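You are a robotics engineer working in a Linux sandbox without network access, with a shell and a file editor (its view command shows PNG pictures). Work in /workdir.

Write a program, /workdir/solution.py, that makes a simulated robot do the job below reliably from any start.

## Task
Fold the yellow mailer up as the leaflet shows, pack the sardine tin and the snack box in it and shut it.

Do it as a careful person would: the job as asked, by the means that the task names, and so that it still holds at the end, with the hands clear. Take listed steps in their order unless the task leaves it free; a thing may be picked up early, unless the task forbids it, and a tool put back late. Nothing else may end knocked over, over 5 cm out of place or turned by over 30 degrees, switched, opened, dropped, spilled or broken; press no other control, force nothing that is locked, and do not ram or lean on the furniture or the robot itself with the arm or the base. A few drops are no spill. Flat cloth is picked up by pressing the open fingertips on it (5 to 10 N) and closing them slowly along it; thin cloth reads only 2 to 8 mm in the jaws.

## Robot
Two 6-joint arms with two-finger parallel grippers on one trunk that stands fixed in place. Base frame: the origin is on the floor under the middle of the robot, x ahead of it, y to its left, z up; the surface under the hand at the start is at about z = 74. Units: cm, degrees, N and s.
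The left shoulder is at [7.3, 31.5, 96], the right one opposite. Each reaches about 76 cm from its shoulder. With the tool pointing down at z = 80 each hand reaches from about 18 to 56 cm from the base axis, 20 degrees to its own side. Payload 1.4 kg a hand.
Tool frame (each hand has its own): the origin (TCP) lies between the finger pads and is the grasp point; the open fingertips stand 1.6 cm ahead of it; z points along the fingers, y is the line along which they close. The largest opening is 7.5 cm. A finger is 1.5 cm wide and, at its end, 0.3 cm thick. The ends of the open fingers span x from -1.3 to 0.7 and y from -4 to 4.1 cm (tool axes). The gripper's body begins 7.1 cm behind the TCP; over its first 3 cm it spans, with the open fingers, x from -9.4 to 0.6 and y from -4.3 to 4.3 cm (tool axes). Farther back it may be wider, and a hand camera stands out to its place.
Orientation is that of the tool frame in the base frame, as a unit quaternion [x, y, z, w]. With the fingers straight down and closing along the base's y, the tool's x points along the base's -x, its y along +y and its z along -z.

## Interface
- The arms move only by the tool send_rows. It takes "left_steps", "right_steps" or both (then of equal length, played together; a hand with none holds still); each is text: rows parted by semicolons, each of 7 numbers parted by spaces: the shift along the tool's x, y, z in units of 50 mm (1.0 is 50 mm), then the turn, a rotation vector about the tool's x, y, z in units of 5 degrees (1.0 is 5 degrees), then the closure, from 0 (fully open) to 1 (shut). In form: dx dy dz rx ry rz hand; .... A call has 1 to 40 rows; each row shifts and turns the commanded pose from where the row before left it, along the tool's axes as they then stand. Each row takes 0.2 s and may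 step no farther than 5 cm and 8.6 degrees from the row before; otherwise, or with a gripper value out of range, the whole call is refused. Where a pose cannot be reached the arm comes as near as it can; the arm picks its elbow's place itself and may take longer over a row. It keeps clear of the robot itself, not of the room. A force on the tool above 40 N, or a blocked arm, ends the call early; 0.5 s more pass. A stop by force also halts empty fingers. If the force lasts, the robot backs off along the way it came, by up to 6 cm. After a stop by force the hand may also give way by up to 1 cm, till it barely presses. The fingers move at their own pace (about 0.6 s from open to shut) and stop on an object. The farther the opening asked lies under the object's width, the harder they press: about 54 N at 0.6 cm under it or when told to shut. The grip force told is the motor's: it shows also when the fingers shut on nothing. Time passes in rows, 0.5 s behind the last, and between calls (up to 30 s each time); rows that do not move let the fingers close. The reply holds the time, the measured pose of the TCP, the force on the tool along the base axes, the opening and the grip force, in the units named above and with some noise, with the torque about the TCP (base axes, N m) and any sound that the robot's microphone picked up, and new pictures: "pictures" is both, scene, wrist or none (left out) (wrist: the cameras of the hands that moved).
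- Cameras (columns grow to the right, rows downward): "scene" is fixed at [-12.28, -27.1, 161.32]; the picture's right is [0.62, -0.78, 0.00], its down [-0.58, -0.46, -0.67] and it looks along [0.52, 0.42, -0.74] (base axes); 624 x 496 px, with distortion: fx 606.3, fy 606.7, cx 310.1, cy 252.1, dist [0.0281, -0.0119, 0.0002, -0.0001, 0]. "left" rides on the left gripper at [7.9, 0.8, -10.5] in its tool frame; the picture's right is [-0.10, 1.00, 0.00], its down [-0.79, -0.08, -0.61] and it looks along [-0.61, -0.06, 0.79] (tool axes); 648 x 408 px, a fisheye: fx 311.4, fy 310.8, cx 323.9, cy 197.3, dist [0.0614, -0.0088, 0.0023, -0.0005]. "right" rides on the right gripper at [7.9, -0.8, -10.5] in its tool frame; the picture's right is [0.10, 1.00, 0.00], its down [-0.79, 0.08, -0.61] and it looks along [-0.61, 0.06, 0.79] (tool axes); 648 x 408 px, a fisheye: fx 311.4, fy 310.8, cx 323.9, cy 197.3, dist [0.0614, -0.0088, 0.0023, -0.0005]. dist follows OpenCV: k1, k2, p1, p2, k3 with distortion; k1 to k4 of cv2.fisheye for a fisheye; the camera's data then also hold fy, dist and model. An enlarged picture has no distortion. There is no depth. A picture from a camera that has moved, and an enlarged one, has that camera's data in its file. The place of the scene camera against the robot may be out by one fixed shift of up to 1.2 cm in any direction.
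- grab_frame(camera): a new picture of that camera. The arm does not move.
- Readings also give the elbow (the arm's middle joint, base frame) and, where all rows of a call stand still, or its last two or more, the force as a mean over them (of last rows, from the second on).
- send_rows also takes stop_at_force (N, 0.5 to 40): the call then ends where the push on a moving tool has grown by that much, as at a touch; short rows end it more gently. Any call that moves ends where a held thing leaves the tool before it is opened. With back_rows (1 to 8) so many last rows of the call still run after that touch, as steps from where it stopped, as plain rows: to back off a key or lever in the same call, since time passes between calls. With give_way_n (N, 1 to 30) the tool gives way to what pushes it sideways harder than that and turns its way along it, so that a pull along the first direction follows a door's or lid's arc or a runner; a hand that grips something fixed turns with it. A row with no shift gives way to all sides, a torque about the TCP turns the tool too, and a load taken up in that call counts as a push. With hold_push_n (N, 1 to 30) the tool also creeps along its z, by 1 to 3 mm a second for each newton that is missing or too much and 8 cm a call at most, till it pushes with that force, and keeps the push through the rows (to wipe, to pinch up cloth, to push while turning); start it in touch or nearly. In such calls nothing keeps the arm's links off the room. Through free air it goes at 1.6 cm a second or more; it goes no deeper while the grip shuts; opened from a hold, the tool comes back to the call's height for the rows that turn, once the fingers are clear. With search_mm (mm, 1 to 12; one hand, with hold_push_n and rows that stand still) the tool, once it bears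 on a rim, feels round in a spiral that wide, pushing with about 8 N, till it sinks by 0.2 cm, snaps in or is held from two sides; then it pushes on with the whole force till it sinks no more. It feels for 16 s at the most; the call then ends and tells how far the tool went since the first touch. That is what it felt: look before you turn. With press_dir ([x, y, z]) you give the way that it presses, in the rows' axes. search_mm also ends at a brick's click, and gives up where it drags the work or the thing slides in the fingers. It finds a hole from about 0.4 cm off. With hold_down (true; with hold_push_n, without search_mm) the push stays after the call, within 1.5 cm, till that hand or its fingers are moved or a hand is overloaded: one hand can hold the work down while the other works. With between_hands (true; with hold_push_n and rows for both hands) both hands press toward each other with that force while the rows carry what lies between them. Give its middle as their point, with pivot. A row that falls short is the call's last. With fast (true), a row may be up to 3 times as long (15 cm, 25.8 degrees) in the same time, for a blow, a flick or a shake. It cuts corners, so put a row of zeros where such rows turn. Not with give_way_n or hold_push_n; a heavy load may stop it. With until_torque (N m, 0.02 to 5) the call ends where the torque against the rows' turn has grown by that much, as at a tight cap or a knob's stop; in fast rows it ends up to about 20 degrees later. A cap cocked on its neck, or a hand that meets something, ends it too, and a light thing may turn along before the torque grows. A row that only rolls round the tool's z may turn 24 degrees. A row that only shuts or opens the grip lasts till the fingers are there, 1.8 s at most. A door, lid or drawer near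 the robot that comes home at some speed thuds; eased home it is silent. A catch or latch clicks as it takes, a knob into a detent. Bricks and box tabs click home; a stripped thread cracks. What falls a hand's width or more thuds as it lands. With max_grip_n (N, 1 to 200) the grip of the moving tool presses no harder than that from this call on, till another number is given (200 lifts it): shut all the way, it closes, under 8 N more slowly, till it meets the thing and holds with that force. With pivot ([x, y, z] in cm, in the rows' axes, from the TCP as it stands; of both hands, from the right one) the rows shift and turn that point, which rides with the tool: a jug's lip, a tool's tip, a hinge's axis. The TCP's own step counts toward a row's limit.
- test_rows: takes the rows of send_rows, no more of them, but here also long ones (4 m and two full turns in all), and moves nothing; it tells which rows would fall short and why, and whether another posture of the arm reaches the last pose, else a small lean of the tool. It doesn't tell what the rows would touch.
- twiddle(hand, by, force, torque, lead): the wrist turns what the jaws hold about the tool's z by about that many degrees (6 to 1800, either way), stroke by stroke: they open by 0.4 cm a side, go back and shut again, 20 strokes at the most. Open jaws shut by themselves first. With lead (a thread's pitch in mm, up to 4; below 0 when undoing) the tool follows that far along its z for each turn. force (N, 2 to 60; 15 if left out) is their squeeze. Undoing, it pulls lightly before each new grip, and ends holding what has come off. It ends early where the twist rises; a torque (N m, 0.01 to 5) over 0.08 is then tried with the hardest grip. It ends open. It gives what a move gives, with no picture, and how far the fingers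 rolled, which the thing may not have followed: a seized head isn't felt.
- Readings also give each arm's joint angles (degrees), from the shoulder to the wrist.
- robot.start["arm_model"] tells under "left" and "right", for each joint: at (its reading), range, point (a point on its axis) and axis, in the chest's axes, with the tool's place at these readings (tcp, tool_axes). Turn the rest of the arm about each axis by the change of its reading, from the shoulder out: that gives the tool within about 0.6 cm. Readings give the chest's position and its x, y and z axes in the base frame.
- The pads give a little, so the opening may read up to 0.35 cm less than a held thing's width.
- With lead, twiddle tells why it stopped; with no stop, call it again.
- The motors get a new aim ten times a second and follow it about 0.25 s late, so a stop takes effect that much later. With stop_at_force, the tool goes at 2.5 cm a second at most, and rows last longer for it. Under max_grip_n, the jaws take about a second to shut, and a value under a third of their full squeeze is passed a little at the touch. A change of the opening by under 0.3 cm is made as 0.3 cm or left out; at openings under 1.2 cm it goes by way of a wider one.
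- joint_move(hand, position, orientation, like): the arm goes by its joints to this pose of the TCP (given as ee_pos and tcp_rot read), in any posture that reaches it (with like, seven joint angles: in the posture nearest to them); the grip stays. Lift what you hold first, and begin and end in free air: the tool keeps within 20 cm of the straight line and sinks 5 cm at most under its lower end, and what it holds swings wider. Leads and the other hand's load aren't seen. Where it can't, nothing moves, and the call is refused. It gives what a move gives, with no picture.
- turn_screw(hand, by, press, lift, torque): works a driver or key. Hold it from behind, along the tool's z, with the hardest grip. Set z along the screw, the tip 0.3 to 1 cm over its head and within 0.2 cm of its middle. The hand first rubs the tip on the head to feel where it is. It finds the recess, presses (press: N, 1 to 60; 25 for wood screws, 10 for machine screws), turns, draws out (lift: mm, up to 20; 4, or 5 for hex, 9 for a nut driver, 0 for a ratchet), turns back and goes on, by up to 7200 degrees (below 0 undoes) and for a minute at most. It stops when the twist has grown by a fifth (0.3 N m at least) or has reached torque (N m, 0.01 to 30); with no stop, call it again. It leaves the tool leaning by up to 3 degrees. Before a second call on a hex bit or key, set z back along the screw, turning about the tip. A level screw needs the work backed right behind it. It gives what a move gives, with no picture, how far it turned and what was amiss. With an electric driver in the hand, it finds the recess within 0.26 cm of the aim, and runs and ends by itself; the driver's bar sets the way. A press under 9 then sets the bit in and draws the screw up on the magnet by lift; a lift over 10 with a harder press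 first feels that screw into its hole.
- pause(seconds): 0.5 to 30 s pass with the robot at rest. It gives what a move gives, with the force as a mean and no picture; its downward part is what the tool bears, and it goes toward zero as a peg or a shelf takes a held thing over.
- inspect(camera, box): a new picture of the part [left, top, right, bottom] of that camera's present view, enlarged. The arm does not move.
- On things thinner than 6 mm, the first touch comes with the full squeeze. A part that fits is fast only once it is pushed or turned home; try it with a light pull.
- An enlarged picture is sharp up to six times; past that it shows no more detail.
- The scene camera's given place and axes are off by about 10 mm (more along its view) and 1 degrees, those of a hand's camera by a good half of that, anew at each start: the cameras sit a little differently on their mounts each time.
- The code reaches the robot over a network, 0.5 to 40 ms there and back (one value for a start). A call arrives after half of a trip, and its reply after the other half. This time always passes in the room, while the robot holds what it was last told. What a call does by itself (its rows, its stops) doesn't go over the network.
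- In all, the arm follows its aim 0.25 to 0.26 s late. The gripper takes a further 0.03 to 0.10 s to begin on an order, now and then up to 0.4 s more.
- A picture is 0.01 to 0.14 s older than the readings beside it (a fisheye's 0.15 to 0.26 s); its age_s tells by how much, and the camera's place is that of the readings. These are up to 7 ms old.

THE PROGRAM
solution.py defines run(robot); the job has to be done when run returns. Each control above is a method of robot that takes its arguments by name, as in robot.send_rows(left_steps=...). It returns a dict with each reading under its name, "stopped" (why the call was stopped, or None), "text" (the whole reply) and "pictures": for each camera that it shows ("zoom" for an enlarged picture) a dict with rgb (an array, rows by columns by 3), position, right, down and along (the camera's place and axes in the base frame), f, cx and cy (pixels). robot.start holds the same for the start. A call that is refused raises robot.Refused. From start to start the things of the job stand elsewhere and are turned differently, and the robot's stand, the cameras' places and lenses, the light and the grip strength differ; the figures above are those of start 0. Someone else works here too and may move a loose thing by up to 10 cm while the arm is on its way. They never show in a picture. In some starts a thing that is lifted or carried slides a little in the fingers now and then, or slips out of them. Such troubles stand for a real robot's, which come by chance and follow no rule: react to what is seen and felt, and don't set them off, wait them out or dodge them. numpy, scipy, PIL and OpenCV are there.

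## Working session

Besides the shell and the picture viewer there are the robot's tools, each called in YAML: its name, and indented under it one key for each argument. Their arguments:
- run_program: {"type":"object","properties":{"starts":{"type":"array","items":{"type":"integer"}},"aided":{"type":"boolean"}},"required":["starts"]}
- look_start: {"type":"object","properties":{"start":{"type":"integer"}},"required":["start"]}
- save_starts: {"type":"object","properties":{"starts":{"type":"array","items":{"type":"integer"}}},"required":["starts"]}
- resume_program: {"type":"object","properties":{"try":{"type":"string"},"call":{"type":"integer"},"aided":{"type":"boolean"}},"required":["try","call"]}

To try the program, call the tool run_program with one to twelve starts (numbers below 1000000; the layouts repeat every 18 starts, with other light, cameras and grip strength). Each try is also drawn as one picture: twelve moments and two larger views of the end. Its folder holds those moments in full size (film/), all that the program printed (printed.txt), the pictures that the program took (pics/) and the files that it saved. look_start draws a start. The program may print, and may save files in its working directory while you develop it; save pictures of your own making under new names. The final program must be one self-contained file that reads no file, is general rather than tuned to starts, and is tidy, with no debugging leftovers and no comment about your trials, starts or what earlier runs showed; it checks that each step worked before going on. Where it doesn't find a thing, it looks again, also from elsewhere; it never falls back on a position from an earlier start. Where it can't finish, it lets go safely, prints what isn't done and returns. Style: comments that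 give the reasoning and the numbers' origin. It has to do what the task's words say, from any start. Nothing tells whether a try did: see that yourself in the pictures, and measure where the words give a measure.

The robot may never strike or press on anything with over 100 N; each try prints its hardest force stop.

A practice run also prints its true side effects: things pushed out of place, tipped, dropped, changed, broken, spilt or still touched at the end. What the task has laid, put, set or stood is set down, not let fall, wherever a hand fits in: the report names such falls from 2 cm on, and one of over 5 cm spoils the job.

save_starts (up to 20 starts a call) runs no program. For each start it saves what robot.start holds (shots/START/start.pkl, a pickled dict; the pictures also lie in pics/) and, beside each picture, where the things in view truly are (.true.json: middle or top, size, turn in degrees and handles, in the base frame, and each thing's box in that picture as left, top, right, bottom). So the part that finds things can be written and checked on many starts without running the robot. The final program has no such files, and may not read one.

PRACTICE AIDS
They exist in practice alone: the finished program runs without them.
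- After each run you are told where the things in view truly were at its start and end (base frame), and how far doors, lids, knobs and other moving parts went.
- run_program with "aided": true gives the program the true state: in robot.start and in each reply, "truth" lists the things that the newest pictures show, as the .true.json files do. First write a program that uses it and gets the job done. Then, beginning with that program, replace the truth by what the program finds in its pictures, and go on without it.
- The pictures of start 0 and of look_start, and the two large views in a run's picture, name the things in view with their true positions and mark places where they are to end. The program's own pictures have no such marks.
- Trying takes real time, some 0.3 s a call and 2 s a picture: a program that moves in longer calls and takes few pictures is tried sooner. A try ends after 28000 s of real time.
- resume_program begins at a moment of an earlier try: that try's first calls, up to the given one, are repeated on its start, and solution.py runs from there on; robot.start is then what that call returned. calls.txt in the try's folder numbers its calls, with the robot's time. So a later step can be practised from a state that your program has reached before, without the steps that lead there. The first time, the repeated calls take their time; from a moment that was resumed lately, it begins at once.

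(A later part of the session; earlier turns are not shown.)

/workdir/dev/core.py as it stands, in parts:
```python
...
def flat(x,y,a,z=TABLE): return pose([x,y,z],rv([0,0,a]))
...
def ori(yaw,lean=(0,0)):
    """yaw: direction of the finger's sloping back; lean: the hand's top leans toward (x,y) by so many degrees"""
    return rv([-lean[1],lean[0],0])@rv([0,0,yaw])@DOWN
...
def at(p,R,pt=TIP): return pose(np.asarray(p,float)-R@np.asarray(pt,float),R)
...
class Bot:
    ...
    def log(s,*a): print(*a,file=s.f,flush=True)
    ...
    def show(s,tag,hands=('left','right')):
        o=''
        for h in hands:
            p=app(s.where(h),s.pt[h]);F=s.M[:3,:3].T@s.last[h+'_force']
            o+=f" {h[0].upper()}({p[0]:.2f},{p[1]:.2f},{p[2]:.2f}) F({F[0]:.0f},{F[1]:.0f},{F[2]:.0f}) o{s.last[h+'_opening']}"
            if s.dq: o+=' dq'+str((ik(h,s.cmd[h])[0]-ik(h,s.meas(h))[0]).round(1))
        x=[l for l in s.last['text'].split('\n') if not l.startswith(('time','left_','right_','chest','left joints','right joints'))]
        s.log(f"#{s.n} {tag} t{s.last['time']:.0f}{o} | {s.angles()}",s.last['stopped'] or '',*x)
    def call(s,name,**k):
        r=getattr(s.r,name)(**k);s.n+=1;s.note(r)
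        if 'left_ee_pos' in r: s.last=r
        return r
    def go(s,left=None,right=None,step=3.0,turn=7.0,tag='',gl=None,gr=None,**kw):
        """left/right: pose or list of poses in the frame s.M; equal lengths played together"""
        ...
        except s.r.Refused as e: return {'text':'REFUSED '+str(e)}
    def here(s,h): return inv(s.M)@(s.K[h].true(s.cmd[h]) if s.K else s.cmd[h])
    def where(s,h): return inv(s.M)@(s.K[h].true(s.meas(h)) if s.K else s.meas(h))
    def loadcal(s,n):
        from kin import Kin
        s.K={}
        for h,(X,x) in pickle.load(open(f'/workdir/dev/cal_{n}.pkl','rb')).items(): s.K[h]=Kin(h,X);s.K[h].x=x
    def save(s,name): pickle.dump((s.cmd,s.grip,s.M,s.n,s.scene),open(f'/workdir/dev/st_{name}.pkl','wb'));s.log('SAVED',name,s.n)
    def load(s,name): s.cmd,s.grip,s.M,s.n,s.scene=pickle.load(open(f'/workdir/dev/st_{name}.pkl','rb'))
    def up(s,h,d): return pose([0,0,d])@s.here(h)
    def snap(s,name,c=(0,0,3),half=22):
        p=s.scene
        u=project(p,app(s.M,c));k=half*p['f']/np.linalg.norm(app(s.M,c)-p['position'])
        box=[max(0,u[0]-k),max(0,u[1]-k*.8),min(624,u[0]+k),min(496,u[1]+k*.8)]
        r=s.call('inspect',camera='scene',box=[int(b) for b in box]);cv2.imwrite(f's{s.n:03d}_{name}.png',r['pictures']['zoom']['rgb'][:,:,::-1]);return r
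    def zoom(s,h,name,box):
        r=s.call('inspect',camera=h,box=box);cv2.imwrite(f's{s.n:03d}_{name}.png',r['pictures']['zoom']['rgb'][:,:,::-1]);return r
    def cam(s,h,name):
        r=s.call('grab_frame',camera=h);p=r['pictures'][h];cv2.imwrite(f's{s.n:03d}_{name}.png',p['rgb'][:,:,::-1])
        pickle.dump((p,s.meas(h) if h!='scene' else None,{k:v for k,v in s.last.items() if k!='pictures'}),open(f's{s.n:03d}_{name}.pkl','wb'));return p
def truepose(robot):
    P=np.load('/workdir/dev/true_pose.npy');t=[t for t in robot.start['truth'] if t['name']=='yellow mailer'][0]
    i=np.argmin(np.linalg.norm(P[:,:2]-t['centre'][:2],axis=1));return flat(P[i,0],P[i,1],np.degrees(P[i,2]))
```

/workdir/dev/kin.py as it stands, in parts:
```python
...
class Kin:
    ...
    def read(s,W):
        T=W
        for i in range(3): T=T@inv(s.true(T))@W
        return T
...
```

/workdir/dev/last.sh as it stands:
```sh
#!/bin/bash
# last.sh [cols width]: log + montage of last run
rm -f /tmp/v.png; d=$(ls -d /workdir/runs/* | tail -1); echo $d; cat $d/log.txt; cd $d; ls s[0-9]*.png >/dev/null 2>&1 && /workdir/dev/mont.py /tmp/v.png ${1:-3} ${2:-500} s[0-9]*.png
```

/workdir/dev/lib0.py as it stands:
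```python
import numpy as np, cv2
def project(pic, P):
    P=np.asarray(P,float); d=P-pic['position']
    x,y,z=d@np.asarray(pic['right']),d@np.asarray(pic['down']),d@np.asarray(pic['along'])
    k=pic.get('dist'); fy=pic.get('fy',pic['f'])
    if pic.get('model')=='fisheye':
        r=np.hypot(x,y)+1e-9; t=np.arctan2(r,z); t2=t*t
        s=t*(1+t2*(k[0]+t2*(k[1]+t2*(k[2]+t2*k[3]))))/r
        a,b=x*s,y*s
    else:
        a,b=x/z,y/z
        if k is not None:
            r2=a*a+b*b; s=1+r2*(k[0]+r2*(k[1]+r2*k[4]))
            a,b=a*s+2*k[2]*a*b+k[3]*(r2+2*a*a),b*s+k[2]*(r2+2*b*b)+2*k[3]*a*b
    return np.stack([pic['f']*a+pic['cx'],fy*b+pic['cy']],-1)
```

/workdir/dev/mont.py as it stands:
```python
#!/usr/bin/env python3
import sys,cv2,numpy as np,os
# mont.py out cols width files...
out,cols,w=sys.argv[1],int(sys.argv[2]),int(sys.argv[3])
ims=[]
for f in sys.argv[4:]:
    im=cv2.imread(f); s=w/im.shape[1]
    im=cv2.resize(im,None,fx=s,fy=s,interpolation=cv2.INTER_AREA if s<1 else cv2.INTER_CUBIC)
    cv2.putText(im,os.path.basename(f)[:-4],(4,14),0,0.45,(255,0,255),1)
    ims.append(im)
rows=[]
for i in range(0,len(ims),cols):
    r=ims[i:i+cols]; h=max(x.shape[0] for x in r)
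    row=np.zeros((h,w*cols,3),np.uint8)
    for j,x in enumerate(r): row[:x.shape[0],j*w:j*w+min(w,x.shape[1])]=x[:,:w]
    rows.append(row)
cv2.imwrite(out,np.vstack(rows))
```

```bash
cd /workdir; dev/last.sh 3 600
```

```text
/workdir/runs/020_start15
#1  t4 R(-12.34,-3.94,1.32) F(3,2,-0) o7.5 dq[ 0.1  0.2 -0.1  0.4  0.2 -0.3] |  M=[41.2, 0.2, 74.1],9,t0 
#2 press t6 R(-12.41,-3.95,-0.28) F(-6,-1,25) o7.5 dq[-0.2  6.   2.  -8.7  1.1 -0.8] |  M=[41.3, 0.2, 74.2],9,t0 
#3 close t11 R(-12.45,-3.96,-0.27) F(-6,0,26) o7.01 dq[-0.4  6.   2.  -8.8  1.3 -0.8] |  M=[41.1, 0.2, 74.2],9,t0 
10.9
#4 a10 t12 R(-12.33,-3.96,1.09) F(-7,-0,22) o6.97 dq[-0.9  5.5  1.3 -6.9  2.4 -1.4] | FW=12 M=[41.1, 0.2, 74.1],9,t0 
8.2
#5 a16 t14 R(-11.75,-3.89,1.64) F(-3,2,19) o5.42 dq[-0.3  4.9  1.8 -6.1  1.7 -1. ] | FW=2 M=[41.2, 0.2, 74.2],9,t0 
0.0
#6 a22 t14 R(-11.17,-3.72,2.01) F(-3,-2,14) o4.06 dq[-0.3  4.5  1.8 -4.7  1.6 -0.8] | FW=2 M=[41.1, 0.2, 74.2],9,t0 
0.1
#7 a28 t15 R(-10.65,-3.81,2.36) F(-1,0,13) o3.04 dq[-0.   4.3  1.4 -3.5  1.7 -0.7] | FW=2 M=[40.9, 0.2, 74.1],9,t0 
0.1
#9 open t16 R(-12.22,-3.70,3.68) F(-1,1,16) o7.38 dq[-0.3  4.5  1.7 -7.5 -0.6 -1.3] | FW=3 M=[40.9, 0.2, 74.2],9,t0 
#10 pause t20 L(-0.45,52.94,19.53) F(0,1,0) o7.5 dq[ 0.  -0.   0.1 -0.  -0.   0. ] R(-12.22,-3.70,3.68) F(-1,0,16) o7.38 dq[-0.3  4.5  1.7 -7.5 -0.6 -1.3] | FW=3 M=[40.9, 0.2, 74.2],9,t0 
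SAVED a 12
```

View /tmp/v.png

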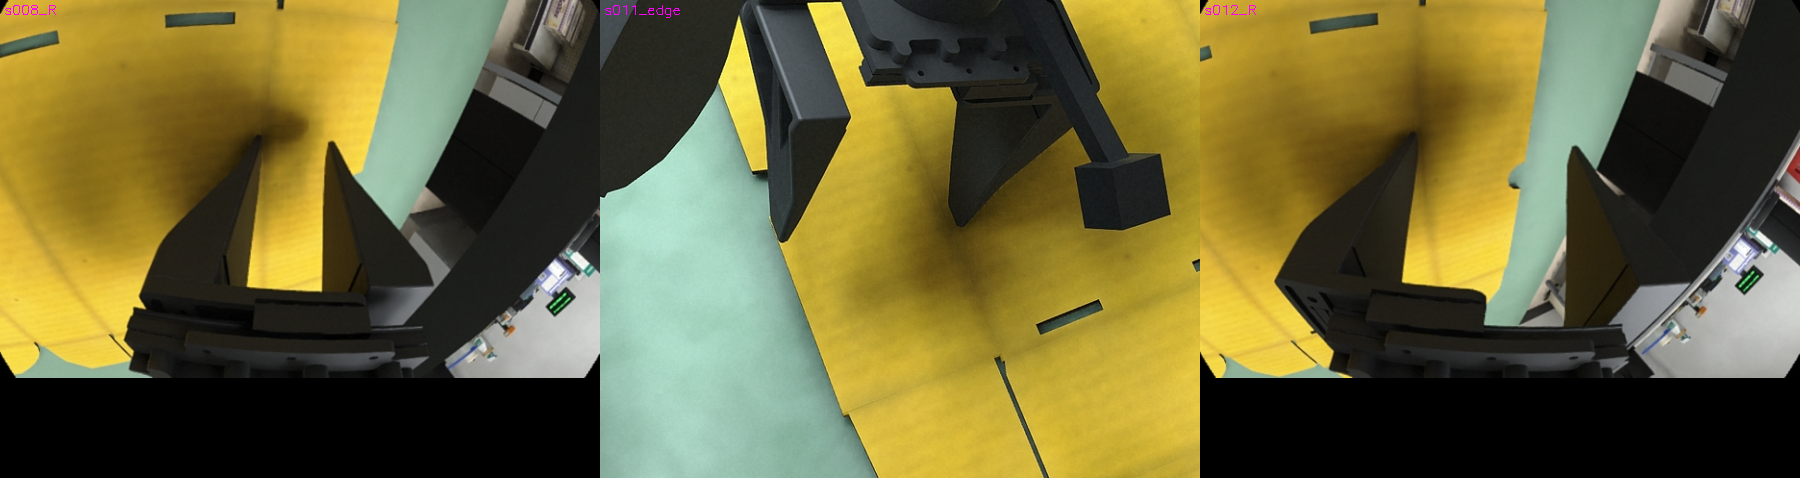

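```bash
cd /workdir; python3 - <<'E'
s=open('dev/core.py').read()
s=s.replace("    def cam(s,h,name):","""    def zoom(s,h,name,box):
        r=s.call('inspect',camera=h,box=box);cv2.imwrite(f's{s.n:03d}_{name}.png',r['pictures']['zoom']['rgb'][:,:,::-1]);return r
    def cam(s,h,name):""")
open('dev/core.py','w').write(s)
E
cat > dev/exp.py <<'E'
from core import *
def run(robot):
    b=Bot(robot);b.M=truepose(robot);b.loadcal(15)
    R=lambda a:ori(90,(a,0));P=lambda o:[0.1,-o/2,1.6];b.pt['right']=[0.1,3.5,1.6];b.dq=True
    y=-4;x=-5.3
    side=at([-12,14,6],ori(90,(0,40)))
    b.go(right=[at([x,y,8],R(-2),P(7.5)),at([x,y,1.5],R(-2),P(7.5))],gr=0,step=4.5)
    b.go(right=at([x,y,-4.5],R(-2),P(7.5)),step=1,tag='press')
    b.go(gr=1,max_grip_n=20,tag='close');b.log(b.last['right_grasp_force'],b.last['right_moment'])
    for a in(0,2,4,6,8,10,12,14,16,18,20):
        b.go(right=at([x,y,-4.5],R(a),P(7.5)),turn=6,tag=f'a{a}');b.log(b.last['right_grasp_force'],b.last['right_moment'])
        if a in(0,6,10,12,14,16): b.zoom('right',f'a{a}',[360,125,450,195])
        if b.last['right_opening']<6.3: break
E
```

```text
(no output)
```

run_program:
  starts: [15]
  aided: true

```text
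start 15: the program ran to its end; ended at 19 s after 14 calls; force stops 0; side effects: mailer front is still touched; picture: runs/021_start15/film.png
truly, at the start (base frame, cm): yellow mailer middle [41.2, 0.2, 74.1], turned -81.0 degrees; sardine tin middle [54.1, 31.5, 75.0], turned -29.0 degrees; yellow mailer inside top [41.6, 0.2, 74.3], turned -81.0 degrees; snack box middle [59.5, -28.3, 75.0], turned 142.0 degrees; saltine stack middle [50.2, 48.2, 78.3], turned -83.0 degrees; tomato paste can middle [50.2, 57.0, 78.3], turned -83.0 degrees; saltine stack middle [59.0, 57.0, 78.3], turned -97.0 degrees; salsa jar middle [59.0, 48.2, 78.0], turned -97.0 degrees; drying sachet pack middle [54.2, -51.0, 79.2], turned -83.0 degrees; storage caddy middle [56.2, 74.5, 77.0], turned -90.0 degrees; yellow mailer left inner wall middle [38.1, 20.4, 74.1], turned to 0.0 degrees (shut 90.0, open 0.0); tomato paste can middle [67.8, 48.2, 78.3], turned -97.0 degrees; salsa jar middle [67.8, 57.0, 78.0], turned -83.0 degrees; yellow mailer right inner wall middle [44.4, -20.0, 74.1], turned to 0.0 degrees (shut 90.0, open 0.0); yellow mailer left wall top middle [38.6, 17.0, 74.1], turned to 0.0 degrees (shut 90.0, open 0.0); yellow mailer right front ear middle [34.1, -13.8, 74.1], turned to -0.0 degrees (shut 90.0, open 0.0)
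truly, at the end (base frame, cm): yellow mailer middle [41.1, 0.2, 74.1], turned -81.0 degrees; sardine tin middle [54.1, 31.5, 75.0], turned -29.0 degrees; yellow mailer inside top [41.5, 0.2, 74.3], turned -81.0 degrees; snack box middle [59.5, -28.3, 75.0], turned 142.0 degrees; yellow mailer front wall middle [32.1, -1.2, 74.9], turned to 14.2 degrees (shut 90.0, open 0.0); yellow mailer right front ear middle [34.1, -13.8, 74.9], turned to 0.0 degrees (shut 90.0, open 0.0); yellow mailer right outer wall middle [43.2, -13.2, 74.2], turned to 0.0 degrees (shut 90.0, open 0.0); yellow mailer right wall top middle [43.7, -16.6, 74.2], turned to -0.0 degrees (shut 90.0, open 0.0); yellow mailer left front ear middle [30.2, 11.4, 74.9], turned to 0.0 degrees (shut 90.0, open 0.0); yellow mailer right inner wall middle [44.3, -20.0, 74.2], turned to -0.0 degrees (shut 90.0, open 0.0); yellow mailer back wall middle [50.4, 1.6, 74.2], turned to -0.0 degrees (shut 90.0, open 0.0); yellow mailer left outer wall middle [39.1, 13.5, 74.2], turned to 0.0 degrees (shut 90.0, open 0.0); yellow mailer right back ear middle [52.2, -11.0, 74.2], turned to 0.0 degrees (shut 90.0, open 0.0); yellow mailer left wall top middle [38.5, 17.0, 74.2], turned to -0.0 degrees (shut 90.0, open 0.0); saltine stack middle [50.2, 48.2, 78.3], turned -83.0 degrees; tomato paste can middle [50.2, 57.0, 78.3], turned -83.0 degrees
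truly, parts that move: yellow mailer left inner wall turns from 90 (shut) to 0 (open) degrees: 0 at the start, 0 to 0 on the way, 0 at the end; yellow mailer right inner wall turns from 90 (shut) to 0 (open) degrees: 0 at the start, 0 to 0 on the way, -0 at the end; yellow mailer left wall top turns from 90 (shut) to 0 (open) degrees: 0 at the start, 0 to 0 on the way, -0 at the end; yellow mailer right front ear turns from 90 (shut) to 0 (open) degrees: -0 at the start, -0 to -0 on the way, 0 at the end; yellow mailer front wall turns from 90 (shut) to 0 (open) degrees: 0 at the start, 0 to 14.2 on the way, 14.2 at the end; yellow mailer right outer wall turns from 90 (shut) to 0 (open) degrees: 0 at the start, 0 to 0 on the way, 0 at the end; yellow mailer right wall top turns from 90 (shut) to 0 (open) degrees: 0 at the start, 0 to 0 on the way, -0 at the end; yellow mailer left front ear turns from 90 (shut) to 0 (open) degrees: -0 at the start, -0 to -0 on the way, 0 at the end
```

```bash
cd /workdir; dev/last.sh 3 500
```

```text
/workdir/runs/021_start15
#1  t4 R(-12.36,-4.04,1.30) F(0,0,2) o7.5 dq[ 0.2 -0.1  0.3 -0.1  0.1 -0.2] |  M=[41.2, 0.2, 74.1],9,t0 
#2 press t6 R(-12.35,-4.05,-0.27) F(-5,-2,26) o7.5 dq[-0.2  5.9  2.1 -8.9  1.3 -0.6] |  M=[41.3, 0.2, 74.2],9,t0 
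#3 close t11 R(-12.55,-4.09,-0.27) F(-6,0,26) o6.7 dq[-0.6  5.9  2.  -9.1  1.8 -0.9] |  M=[41.1, 0.2, 74.2],9,t0 
16.6 [-0.05, -0.09, -0.02]
#4 a0 t12 R(-12.54,-4.11,-0.15) F(-6,1,25) o6.67 dq[-1.1  5.8  1.6 -8.3  3.  -1.5] | FW=1 M=[41.1, 0.2, 74.2],9,t0 
16.5 [0.1, -0.74, -0.03]
#6 a2 t13 R(-12.56,-4.09,0.06) F(-8,1,24) o6.67 dq[-1.3  5.7  1.4 -7.8  3.2 -1.6] | FW=3 M=[41.1, 0.2, 74.2],9,t0 
16.5 [0.03, -0.79, 0.08]
#7 a4 t14 R(-12.54,-4.10,0.38) F(-8,1,22) o6.67 dq[-1.3  5.4  1.9 -8.3  3.2 -1.5] | FW=5 M=[41.1, 0.2, 74.2],9,t0 
17.2 [0.03, -0.81, 0.13]
#8 a6 t15 R(-12.51,-4.06,0.61) F(-6,-0,21) o6.67 dq[-1.2  5.3  1.9 -8.1  3.  -1.6] | FW=8 M=[41.1, 0.2, 74.2],9,t0 
16.5 [0.04, -0.82, 0.14]
#10 a8 t16 R(-12.45,-4.05,0.87) F(-7,0,22) o6.67 dq[-1.1  5.3  1.8 -7.7  2.9 -1.5] | FW=10 M=[41.1, 0.2, 74.1],9,t0 
16.0 [0.05, -0.8, 0.16]
#11 a10 t17 R(-12.45,-4.06,1.13) F(-6,-0,19) o6.54 dq[-1.   4.9  2.2 -8.2  2.6 -1.4] | FW=12 M=[41.1, 0.2, 74.1],9,t0 
15.9 [0.03, -0.78, 0.16]
#13 a12 t19 R(-12.67,-4.01,1.45) F(-0,2,19) o5.98 dq[-0.8  5.   1.9 -8.1  1.6 -1.6] | FW=14 M=[41.1, 0.2, 74.1],9,t0 
17.0 [0.06, -0.65, 0.1]
```

View /tmp/v.png

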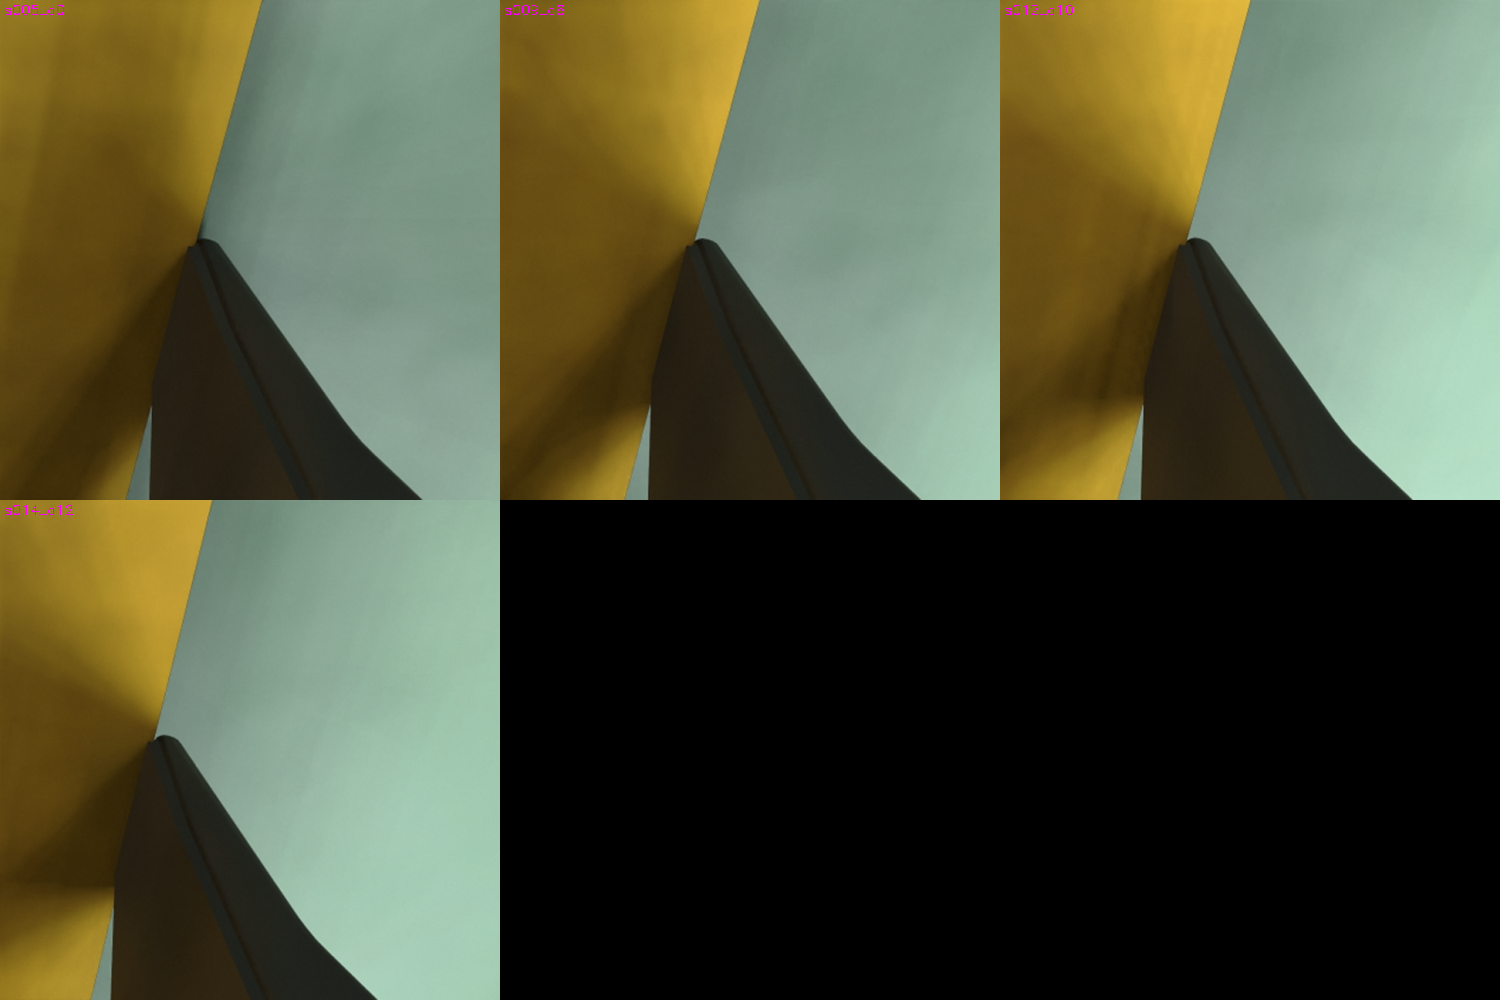

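```bash
cd /workdir; cat > dev/exp.py <<'E'
from core import *
def run(robot):
    b=Bot(robot);b.M=flat(*np.load('/workdir/dev/true_pose.npy')[15]*[1,1,180/np.pi]);b.loadcal(15)
    b.scene=pickle.load(open('/workdir/shots/15/start.pkl','rb'))['pictures']['scene']
    R=lambda a:ori(90,(a,0));P=lambda o:[0.1,-o/2,1.6];b.pt['right']=[0.1,3.,1.6];b.dq=True
    y=-4;x=-5.3
    b.cmd['right']=b.K['right'].read(b.M@at([x,y,-4.5],R(12),P(7.5)));b.grip['right']=1
    for a in(14,16,18,20,23,26,30,35):
        b.go(right=at([x,y,-4.5],R(a),P(7.5)),turn=6,tag=f'a{a}');b.log(b.last['right_grasp_force'],b.last['right_moment'])
        if b.last['right_opening']<4: break
    b.cam('right','R')
    b.go(gr=0,tag='open')
    b.call('pause',seconds=3);b.show('pause')
    b.snap('edge',(-10,y,1),12)
E
```

```text
(no output)
```

resume_program:
  try: "021_start15"
  call: 13
  aided: true

```text
start 15: the program ran to its end; ended at 30 s after 12 calls; force stops 1, the hardest at 40 N; side effects: mailer front is still touched; picture: runs/022_start15/film.png
truly, at the start (base frame, cm): yellow mailer middle [41.2, 0.2, 74.1], turned -81.0 degrees; sardine tin middle [54.1, 31.5, 75.0], turned -29.0 degrees; yellow mailer inside top [41.6, 0.2, 74.3], turned -81.0 degrees; snack box middle [59.5, -28.3, 75.0], turned 142.0 degrees; saltine stack middle [50.2, 48.2, 78.3], turned -83.0 degrees; tomato paste can middle [50.2, 57.0, 78.3], turned -83.0 degrees; saltine stack middle [59.0, 57.0, 78.3], turned -97.0 degrees; salsa jar middle [59.0, 48.2, 78.0], turned -97.0 degrees; drying sachet pack middle [54.2, -51.0, 79.2], turned -83.0 degrees; storage caddy middle [56.2, 74.5, 77.0], turned -90.0 degrees; yellow mailer left inner wall middle [38.1, 20.4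, 74.1], turned to 0.0 degrees (shut 90.0, open 0.0); tomato paste can middle [67.8, 48.2, 78.3], turned -97.0 degrees; salsa jar middle [67.8, 57.0, 78.0], turned -83.0 degrees; yellow mailer right inner wall middle [44.4, -20.0, 74.1], turned to 0.0 degrees (shut 90.0, open 0.0); yellow mailer left wall top middle [38.6, 17.0, 74.1], turned to 0.0 degrees (shut 90.0, open 0.0); yellow mailer right front ear middle [34.1, -13.8, 74.1], turned to -0.0 degrees (shut 90.0, open 0.0)
truly, at the end (base frame, cm): yellow mailer middle [42.2, 0.7, 74.2], turned -80.0 degrees; sardine tin middle [54.1, 31.5, 75.0], turned -29.0 degrees; yellow mailer inside top [42.6, 0.8, 74.3], turned -80.0 degrees; snack box middle [59.5, -28.3, 75.0], turned 142.0 degrees; yellow mailer front wall middle [33.1, -0.9, 74.8], turned to 11.4 degrees (shut 90.0, open 0.0); yellow mailer right front ear middle [35.4, -13.4, 74.7], turned to 0.0 degrees (shut 90.0, open 0.0); yellow mailer right outer wall middle [44.5, -12.6, 74.2], turned to 0.0 degrees (shut 90.0, open 0.0); yellow mailer right wall top middle [45.1, -16.0, 74.2], turned to -0.0 degrees (shut 90.0, open 0.0); yellow mailer left front ear middle [31.0, 11.7, 74.7], turned to 0.0 degrees (shut 90.0, open 0.0); yellow mailer back wall middle [51.4, 2.3, 74.2], turned to -0.0 degrees (shut 90.0, open 0.0); yellow mailer right inner wall middle [45.7, -19.4, 74.2], turned to -0.0 degrees (shut 90.0, open 0.0); yellow mailer left outer wall middle [39.8, 14.0, 74.2], turned to 0.0 degrees (shut 90.0, open 0.0); yellow mailer right back ear middle [53.4, -10.2, 74.2], turned to 0.0 degrees (shut 90.0, open 0.0); yellow mailer left wall top middle [39.2, 17.4, 74.2], turned to -0.0 degrees (shut 90.0, open 0.0); saltine stack middle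 [50.2, 48.2, 78.3], turned -83.0 degrees; tomato paste can middle [50.2, 57.0, 78.3], turned -83.0 degrees
truly, parts that move: yellow mailer left inner wall turns from 90 (shut) to 0 (open) degrees: 0 at the start, 0 to 0 on the way, 0 at the end; yellow mailer right inner wall turns from 90 (shut) to 0 (open) degrees: 0 at the start, 0 to 0 on the way, -0 at the end; yellow mailer left wall top turns from 90 (shut) to 0 (open) degrees: 0 at the start, 0 to 0 on the way, -0 at the end; yellow mailer right front ear turns from 90 (shut) to 0 (open) degrees: -0 at the start, -0 to -0 on the way, 0 at the end; yellow mailer front wall turns from 90 (shut) to 0 (open) degrees: 0 at the start, 0 to 32.6 on the way, 11.4 at the end; yellow mailer right outer wall turns from 90 (shut) to 0 (open) degrees: 0 at the start, 0 to 0 on the way, 0 at the end; yellow mailer right wall top turns from 90 (shut) to 0 (open) degrees: 0 at the start, 0 to 0 on the way, -0 at the end; yellow mailer left front ear turns from 90 (shut) to 0 (open) degrees: -0 at the start, -0 to -0 on the way, 0 at the end
```

```bash
cd /workdir; dev/last.sh 3 500
```

```text
/workdir/runs/022_start15
#1 a14 t20 R(-12.13,-4.05,1.51) F(-5,0,18) o5.92 dq[-0.8  4.9  1.7 -7.7  1.7 -1.7] | FW=16 M=[41.1, 0.2, 74.1],9,t0 
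17.5 [0.01, -0.76, 0.1]
#2 a16 t20 R(-12.07,-4.07,1.73) F(-4,0,17) o5.92 dq[-0.9  4.9  1.5 -7.4  1.9 -1.7] | FW=18 M=[41.1, 0.2, 74.1],9,t0 
17.4 [-0.01, -0.65, 0.08]
#3 a18 t21 R(-12.00,-4.04,1.95) F(-4,-1,17) o5.92 dq[-0.9  4.7  1.6 -7.3  1.9 -1.8] | FW=20 M=[41.1, 0.2, 74.1],9,t0 
17.5 [0.11, -0.71, 0.15]
#4 a20 t22 R(-11.91,-4.04,2.15) F(-5,-1,18) o5.92 dq[-0.7  4.7  1.4 -7.   1.5 -1.6] | FW=22 M=[41.1, 0.2, 74.1],9,t0 
17.2 [0.13, -0.67, 0.16]
#5 a23 t22 R(-11.81,-4.05,2.45) F(-6,-1,16) o5.92 dq[-0.6  4.8  1.  -6.5  1.4 -1.5] | FW=25 M=[41.1, 0.2, 74.1],9,t0 
16.7 [0.04, -0.7, 0.11]
#6 a26 t23 R(-11.63,-4.02,2.74) F(-3,0,15) o5.92 dq[-0.6  5.   0.4 -5.8  1.2 -1.5] | FW=28 M=[41.1, 0.2, 74.1],9,t0 
16.8 [-0.01, -0.54, 0.1]
#7 a30 t24 R(-11.39,-4.01,3.21) F(-2,0,14) o5.83 dq[-0.4  4.1  1.5 -6.7  0.9 -1.2] | FW=33 M=[41.1, 0.2, 74.1],9,t0 
17.0 [0.09, -0.58, 0.14]
#8 a35 t25 R(-10.96,-3.69,3.71) F(6,3,0) o5.83 dq[0. 0. 0. 0. 0. 0.] | FW=12 M=[41.9, 0.4, 74.2],8,t0 stopped in row 1 (right hand): the force on the tool passed its limit at 40 N (the readings are from after the stop); the commanded pose is now the measured one stops so far: 1, the hardest at 40 N stopped in row 1 (right hand): the force on the tool passed its limit at 40 N (the readings are from after the stop); the commanded pose is now the measured one
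0.0 [0.04, 0.04, -0.03]
#10 open t26 R(-11.00,-3.68,4.06) F(-7,-4,1) o7.5 dq[ 0.1  0.6 -0.3 -0.2 -0.5  0.5] | FW=11 M=[42.2, 0.7, 74.2],10,t0  stops so far: 1, the hardest at 40 N
#11 pause t30 L(-0.45,52.95,19.53) F(-0,-0,-0) o7.5 dq[ 0. -0.  0. -0. -0.  0.] R(-10.98,-3.70,4.05) F(-3,-2,2) o7.5 dq[ 0.2  0.5 -0.3 -0.3 -0.5  0.5] | FW=11 M=[42.2, 0.7, 74.2],10,t0  stops so far: 1, the hardest at 40 N
```

```bash
cd /workdir; tail -4 runs/022_start15/calls.txt
cat > dev/exp.py <<'E'
from core import *
def run(robot):
    b=Bot(robot);b.M=flat(42.2,.7,9.5);b.loadcal(15)
    b.scene=pickle.load(open('/workdir/shots/15/start.pkl','rb'))['pictures']['scene']
    RL=ori(-20,(10,15))
    R=lambda a:ori(90,(a,-10));y=-5
    b.go(right=b.up('right',4))
    b.go(left=at([3,3,12],RL),right=at([-14,y,6],R(-25)),gl=1,gr=1,step=4.5,max_grip_n=200)
    b.go(left=at([3,3,2],RL),right=at([-14,y,1.5],R(-25)))
    b.go(left=at([3,3,-3],RL),step=1,tag='hold')
    b.go(right=at([-14,y,.3],R(-25)),step=1)
    P=lambda t,r=5.2:np.array([-6.15-r*np.cos(np.radians(t))-.5*np.sin(np.radians(t)),y,.15+r*np.sin(np.radians(t))-.5*np.cos(np.radians(t))])
    b.go(right=at([-11.5,y,.3],R(-25)),step=1,tag='under')
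    b.go(right=at([-10.5,y,.6],R(-25)),step=1,tag='under')
    b.snap('edge',(-10,y,1),12)
    for t in(45,60,90,105,120,140):
        a=min(-5,-25+(t-45)*.5)
        b.go(right=[at(P(u,4.5),R(a)) for u in (t-20,t-10,t)],step=1,tag=f'to {t}')
        if t in(90,120): b.snap(f't{t}',(-5,0,3),20)
        b.go(right=at(P(t-45,4.5)+[-1,0,0] if t>60 else [-13,y,.5],R(a)),step=2,tag='off')
        b.call('pause',seconds=2);b.show('pause',[])
    b.snap('end',(-5,0,3),20);b.save('a')
E
```

```text
22 25.4 s grab_frame
23 26.3 s send_rows
24 29.8 s pause
25 29.8 s inspect
```

resume_program:
  try: "022_start15"
  call: 24
  aided: true

```text
start 15: the program ran to its end; ended at 73 s after 29 calls; force stops 1, the hardest at 40 N; side effects: mailer is still touched; picture: runs/023_start15/film.png
truly, at the start (base frame, cm): yellow mailer middle [41.2, 0.2, 74.1], turned -81.0 degrees; sardine tin middle [54.1, 31.5, 75.0], turned -29.0 degrees; yellow mailer inside top [41.6, 0.2, 74.3], turned -81.0 degrees; snack box middle [59.5, -28.3, 75.0], turned 142.0 degrees; saltine stack middle [50.2, 48.2, 78.3], turned -83.0 degrees; tomato paste can middle [50.2, 57.0, 78.3], turned -83.0 degrees; saltine stack middle [59.0, 57.0, 78.3], turned -97.0 degrees; salsa jar middle [59.0, 48.2, 78.0], turned -97.0 degrees; drying sachet pack middle [54.2, -51.0, 79.2], turned -83.0 degrees; storage caddy middle [56.2, 74.5, 77.0], turned -90.0 degrees; yellow mailer left inner wall middle [38.1, 20.4, 74.1], turned to 0.0 degrees (shut 90.0, open 0.0); tomato paste can middle [67.8, 48.2, 78.3], turned -97.0 degrees; salsa jar middle [67.8, 57.0, 78.0], turned -83.0 degrees; yellow mailer right inner wall middle [44.4, -20.0, 74.1], turned to 0.0 degrees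 (shut 90.0, open 0.0); yellow mailer left wall top middle [38.6, 17.0, 74.1], turned to 0.0 degrees (shut 90.0, open 0.0); yellow mailer right front ear middle [34.1, -13.8, 74.1], turned to -0.0 degrees (shut 90.0, open 0.0)
truly, at the end (base frame, cm): yellow mailer middle [42.5, 0.5, 74.1], turned -79.0 degrees; sardine tin middle [54.1, 31.5, 75.0], turned -29.0 degrees; yellow mailer inside top [42.9, 0.6, 74.3], turned -79.0 degrees; snack box middle [59.5, -28.3, 75.0], turned 142.0 degrees; yellow mailer back wall middle [51.7, 2.3, 74.1], turned to 0.0 degrees (shut 90.0, open 0.0); yellow mailer front wall middle [33.5, -1.2, 74.8], turned to 12.7 degrees (shut 90.0, open 0.0); yellow mailer right front ear middle [36.1, -13.7, 74.8], turned to 0.0 degrees (shut 90.0, open 0.0); yellow mailer left outer wall middle [39.9, 13.8, 74.2], turned to 0.2 degrees (shut 90.0, open 0.0); yellow mailer left back ear middle [49.0, 14.8, 74.2], turned to 0.0 degrees (shut 90.0, open 0.0); yellow mailer right outer wall middle [45.1, -12.7, 74.2], turned to 0.0 degrees (shut 90.0, open 0.0); yellow mailer left wall top middle [39.2, 17.2, 74.2], turned to -0.0 degrees (shut 90.0, open 0.0); yellow mailer lid middle [60.6, 4.1, 74.1], turned to -0.0 degrees (shut 90.0, open 0.0); yellow mailer right wall top middle [45.8, -16.1, 74.2], turned to -0.0 degrees (shut 90.0, open 0.0); yellow mailer left front ear middle [31.1, 11.3, 74.8], turned to 0.0 degrees (shut 90.0, open 0.0); yellow mailer right back ear middle [54.0, -10.2, 74.2], turned to 0.0 degrees (shut 90.0, open 0.0); yellow mailer left lid wing middle [58.5, 15.4, 74.2], turned to 0.0 degrees (shut 90.0, open 0.0)
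truly, parts that move: yellow mailer left inner wall turns from 90 (shut) to 0 (open) degrees: 0 at the start, 0 to 0 on the way, -0 at the end; yellow mailer right inner wall turns from 90 (shut) to 0 (open) degrees: 0 at the start, 0 to 0 on the way, -0 at the end; yellow mailer left wall top turns from 90 (shut) to 0 (open) degrees: 0 at the start, 0 to 0 on the way, -0 at the end; yellow mailer right front ear turns from 90 (shut) to 0 (open) degrees: -0 at the start, -0 to -0 on the way, 0 at the end; yellow mailer front wall turns from 90 (shut) to 0 (open) degrees: 14.2 at the start, 9.6 to 32.6 on the way, 12.7 at the end; yellow mailer right outer wall turns from 90 (shut) to 0 (open) degrees: 0 at the start, 0 to 0 on the way, 0 at the end; yellow mailer right wall top turns from 90 (shut) to 0 (open) degrees: -0 at the start, -0 to -0 on the way, -0 at the end; yellow mailer left front ear turns from 90 (shut) to 0 (open) degrees: 0 at the start, 0 to 0 on the way, 0 at the end
```

```bash
cd /workdir; dev/last.sh 2 600
```

```text
/workdir/runs/023_start15
  LIMIT right  [ 40.  65.  50.  92.  19. -58.] -4
#1  t31 R(-9.56,-3.99,3.18) F(-4,-2,0) o7.5 | FW=11 M=[42.2, 0.7, 74.2],10,t0  right hand out of reach, approached as far as the arm can: row 2 (row 2: joint 4 at its end (1 is at the shoulder); short by 2.0 cm and 0.0 degrees) stops so far: 1, the hardest at 40 N
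#2  t34 L(3.20,2.88,12.24) F(-10,6,-2) o0.0 R(-14.25,-5.43,6.55) F(1,-1,0) o0.0 | FW=11 M=[42.2, 0.7, 74.2],10,t0  stops so far: 1, the hardest at 40 N
#3  t35 L(3.32,2.88,2.36) F(-3,3,2) o0.0 R(-14.16,-5.29,2.27) F(-1,-1,3) o0.0 | FW=11 M=[42.2, 0.7, 74.2],10,t0  stops so far: 1, the hardest at 40 N
#4 hold t37 L(3.16,2.76,0.28) F(-1,3,11) o0.0 | FW=11 M=[42.2, 0.7, 74.1],10,t0  stops so far: 1, the hardest at 40 N
#5  t38 R(-14.17,-5.31,1.14) F(0,0,3) o0.0 | FW=11 M=[42.2, 0.7, 74.1],10,t0  stops so far: 1, the hardest at 40 N
#6 under t39 R(-12.26,-5.45,0.80) F(-5,-1,1) o0.0 | FW=10 M=[42.2, 0.7, 74.1],10,t0  stops so far: 1, the hardest at 40 N
#7 under t40 R(-11.96,-5.76,0.81) F(-5,-1,1) o0.0 | FW=10 M=[42.4, 0.6, 74.1],11,t0  stops so far: 1, the hardest at 40 N
#9 to 45 t41 R(-11.53,-5.85,2.52) F(-3,0,-5) o0.0 | BW=1 FW=22 M=[42.5, 0.6, 74.3],11,t1  stops so far: 1, the hardest at 40 N
#10 off t42 R(-13.08,-5.27,1.44) F(-0,-2,2) o0.0 | FW=13 M=[42.5, 0.6, 74.1],11,t0  stops so far: 1, the hardest at 40 N
#11 pause t45 | FW=13 M=[42.5, 0.6, 74.1],11,t0  stops so far: 1, the hardest at 40 N
#12 to 60 t47 R(-8.97,-5.30,4.55) F(-1,-0,-0) o0.0 | FW=13 M=[42.5, 0.5, 74.1],11,t0  stops so far: 1, the hardest at 40 N
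#13 off t48 R(-13.08,-5.28,1.37) F(2,0,1) o0.0 | FW=13 M=[42.5, 0.5, 74.1],11,t0  stops so far: 1, the hardest at 40 N
#14 pause t50 | FW=13 M=[42.5, 0.5, 74.1],11,t0  stops so far: 1, the hardest at 40 N
#15 to 90 t53 R(-6.95,-5.26,5.27) F(-2,-1,1) o0.0 | FW=13 M=[42.5, 0.5, 74.1],11,t0  stops so far: 1, the hardest at 40 N
#17 off t54 R(-11.03,-5.38,3.44) F(2,1,-1) o0.0 | FW=13 M=[42.5, 0.5, 74.1],11,t0  stops so far: 1, the hardest at 40 N
#18 pause t56 | FW=13 M=[42.5, 0.5, 74.1],11,t0  stops so far: 1, the hardest at 40 N
#19 to 105 t58 R(-5.76,-5.34,5.32) F(-5,-3,-0) o0.0 | FW=13 M=[42.5, 0.5, 74.1],11,t0  stops so far: 1, the hardest at 40 N
#20 off t59 R(-9.96,-5.37,4.32) F(5,3,-1) o0.0 | FW=13 M=[42.5, 0.5, 74.1],11,t0  stops so far: 1, the hardest at 40 N
#21 pause t62 | FW=13 M=[42.5, 0.5, 74.1],11,t0  stops so far: 1, the hardest at 40 N
#22 to 120 t64 R(-4.55,-5.27,5.00) F(-6,-2,1) o0.0 | FW=13 M=[42.5, 0.5, 74.1],11,t0  stops so far: 1, the hardest at 40 N
#24 off t65 R(-8.93,-5.36,4.80) F(2,-1,0) o0.0 | FW=13 M=[42.5, 0.5, 74.1],11,t0  stops so far: 1, the hardest at 40 N
#25 pause t67 | FW=13 M=[42.5, 0.5, 74.1],11,t0  stops so far: 1, the hardest at 40 N
#26 to 140 t69 R(-3.31,-5.24,4.10) F(1,2,0) o0.0 | FW=13 M=[42.5, 0.5, 74.1],11,t0  stops so far: 1, the hardest at 40 N
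#27 off t70 R(-7.40,-5.36,5.12) F(-3,-1,0) o0.0 | FW=13 M=[42.5, 0.5, 74.1],11,t0  stops so far: 1, the hardest at 40 N
#28 pause t73 | FW=13 M=[42.5, 0.5, 74.1],11,t0  stops so far: 1, the hardest at 40 N
SAVED a 29
```

View /tmp/v.png

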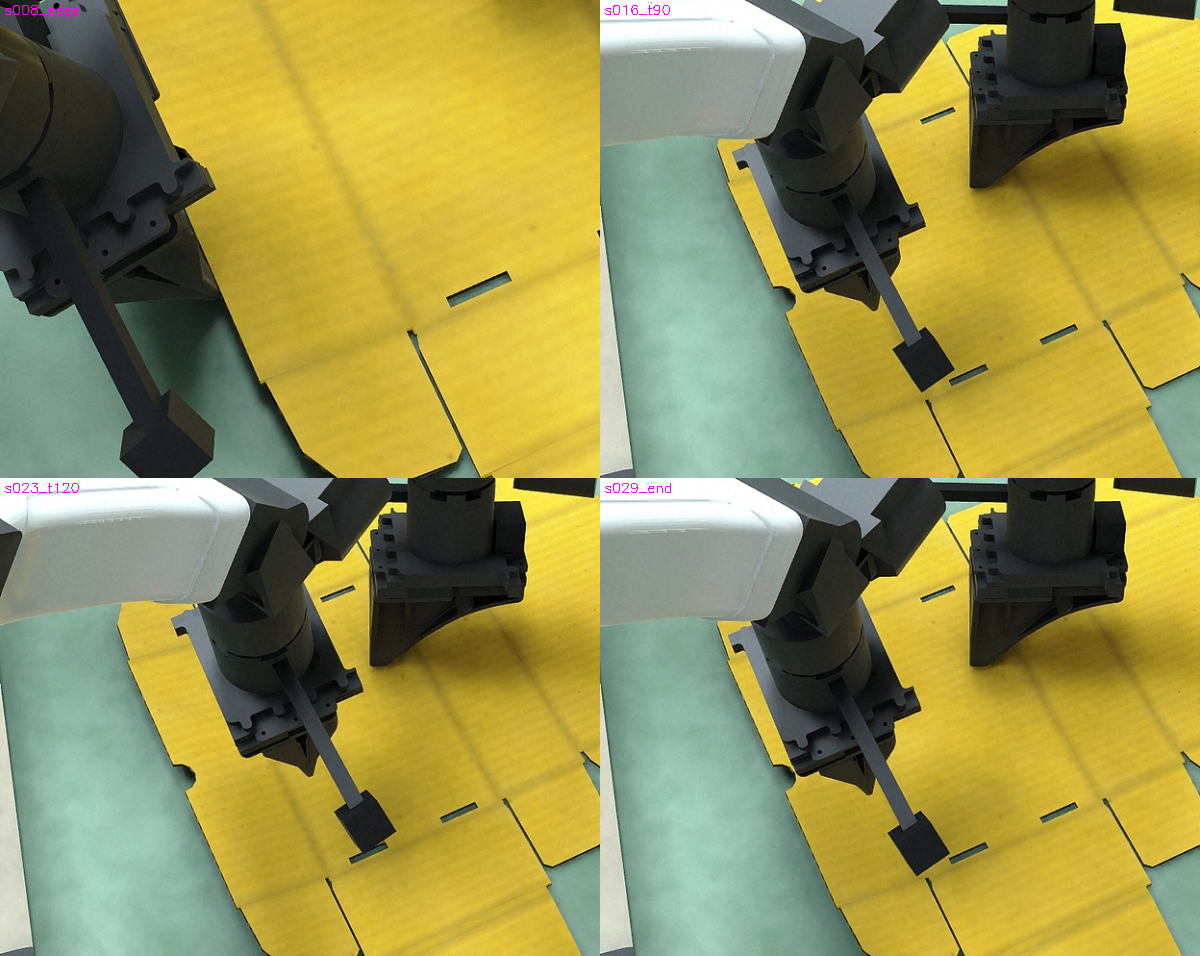

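```bash
cd /workdir; python3 - <<'E'
s=open('dev/core.py').read()
s=s.replace("'left joints','right joints'))]","'left joints','right joints','stops so far','stopped in'))]")
s=s.replace("    def here(s,h)","""    def jm(s,h,T,tag='jm'):
        T=s.K[h].read(s.M@T) if s.K else s.M@T
        s.call('joint_move',hand=h,position=list(T[:3,3]),orientation=list(Rot.from_matrix(T[:3,:3]).as_quat()));s.cmd[h]=T;s.show(tag,(h,))
    def here(s,h)""")
open('dev/core.py','w').write(s)
E
cat > dev/exp.py <<'E'
from core import *
def run(robot):
    b=Bot(robot);b.M=truepose(robot);b.loadcal(15)
    R=lambda a:ori(90,(a,-8));P=lambda o:[0.1,-o/2,1.6];b.pt['right']=[0.1,-3.,1.6]
    y=-5;x=-5.7
    def hand(a,o,z=-4.5): return at([x,y,z],R(a),P(o))
    b.go(right=[hand(-2,7.5,8),hand(-2,7.5,1.5)],gr=0,step=4.5)
    b.go(right=hand(-2,7.5),step=2,tag='press')
    for k in range(4):
        b.go(gr=1,max_grip_n=20,tag='close');o=b.last['right_opening']
        if o<3: break
        b.go(right=hand(27,o),turn=4,tag='tilt')
        b.go(right=hand(27,7.3),gr=.03,tag='open',max_grip_n=200)
        b.go(right=hand(-2,7.3),tag='back')
    b.save('a');b.snap('a',(-5,0,3),20);b.cam('right','R')
E
```

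```text
(no output)
```

run_program:
  starts: [15]
  aided: true

```text
start 15: the program ran to its end; ended at 40 s after 20 calls; force stops 0; side effects: mailer is still touched; mailer front is still touched; picture: runs/024_start15/film.png
truly, at the start (base frame, cm): yellow mailer middle [41.2, 0.2, 74.1], turned -81.0 degrees; sardine tin middle [54.1, 31.5, 75.0], turned -29.0 degrees; yellow mailer inside top [41.6, 0.2, 74.3], turned -81.0 degrees; snack box middle [59.5, -28.3, 75.0], turned 142.0 degrees; saltine stack middle [50.2, 48.2, 78.3], turned -83.0 degrees; tomato paste can middle [50.2, 57.0, 78.3], turned -83.0 degrees; saltine stack middle [59.0, 57.0, 78.3], turned -97.0 degrees; salsa jar middle [59.0, 48.2, 78.0], turned -97.0 degrees; drying sachet pack middle [54.2, -51.0, 79.2], turned -83.0 degrees; storage caddy middle [56.2, 74.5, 77.0], turned -90.0 degrees; yellow mailer left inner wall middle [38.1, 20.4, 74.1], turned to 0.0 degrees (shut 90.0, open 0.0); tomato paste can middle [67.8, 48.2, 78.3], turned -97.0 degrees; salsa jar middle [67.8, 57.0, 78.0], turned -83.0 degrees; yellow mailer right inner wall middle [44.4, -20.0, 74.1], turned to 0.0 degrees (shut 90.0, open 0.0); yellow mailer left wall top middle [38.6, 17.0, 74.1], turned to 0.0 degrees (shut 90.0, open 0.0); yellow mailer right front ear middle [34.1, -13.8, 74.1], turned to -0.0 degrees (shut 90.0, open 0.0)
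truly, at the end (base frame, cm): yellow mailer middle [40.9, 0.1, 74.2], turned -81.0 degrees; sardine tin middle [54.1, 31.5, 75.0], turned -29.0 degrees; yellow mailer inside top [41.3, 0.2, 74.3], turned -81.0 degrees; snack box middle [59.5, -28.3, 75.0], turned 142.0 degrees; yellow mailer front wall middle [31.8, -1.2, 74.9], turned to 13.4 degrees (shut 90.0, open 0.0); yellow mailer right front ear middle [33.8, -13.8, 74.8], turned to 0.0 degrees (shut 90.0, open 0.0); yellow mailer right outer wall middle [42.9, -13.2, 74.2], turned to 0.1 degrees (shut 90.0, open 0.0); yellow mailer right wall top middle [43.4, -16.7, 74.2], turned to -0.0 degrees (shut 90.0, open 0.0); yellow mailer left front ear middle [30.0, 11.4, 74.8], turned to 0.0 degrees (shut 90.0, open 0.0); yellow mailer right inner wall middle [43.9, -20.1, 74.2], turned to -0.0 degrees (shut 90.0, open 0.0); yellow mailer back wall middle [50.1, 1.5, 74.2], turned to -0.0 degrees (shut 90.0, open 0.0); yellow mailer right back ear middle [51.9, -11.1, 74.2], turned to 0.0 degrees (shut 90.0, open 0.0); yellow mailer left outer wall middle [38.9, 13.5, 74.2], turned to 0.1 degrees (shut 90.0, open 0.0); yellow mailer left wall top middle [38.4, 16.9, 74.2], turned to -0.0 degrees (shut 90.0, open 0.0); saltine stack middle [50.2, 48.2, 78.3], turned -83.0 degrees; tomato paste can middle [50.2, 57.0, 78.3], turned -83.0 degrees
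truly, parts that move: yellow mailer left inner wall turns from 90 (shut) to 0 (open) degrees: 0 at the start, 0 to 0 on the way, 0 at the end; yellow mailer right inner wall turns from 90 (shut) to 0 (open) degrees: 0 at the start, 0 to 0 on the way, -0 at the end; yellow mailer left wall top turns from 90 (shut) to 0 (open) degrees: 0 at the start, 0 to 0 on the way, -0 at the end; yellow mailer right front ear turns from 90 (shut) to 0 (open) degrees: -0 at the start, -0 to -0 on the way, 0 at the end; yellow mailer front wall turns from 90 (shut) to 0 (open) degrees: 0 at the start, 0 to 44.3 on the way, 13.4 at the end; yellow mailer right outer wall turns from 90 (shut) to 0 (open) degrees: 0 at the start, 0 to 0.1 on the way, 0.1 at the end; yellow mailer right wall top turns from 90 (shut) to 0 (open) degrees: 0 at the start, 0 to 0 on the way, -0 at the end; yellow mailer left front ear turns from 90 (shut) to 0 (open) degrees: -0 at the start, -0 to -0 on the way, 0 at the end
```

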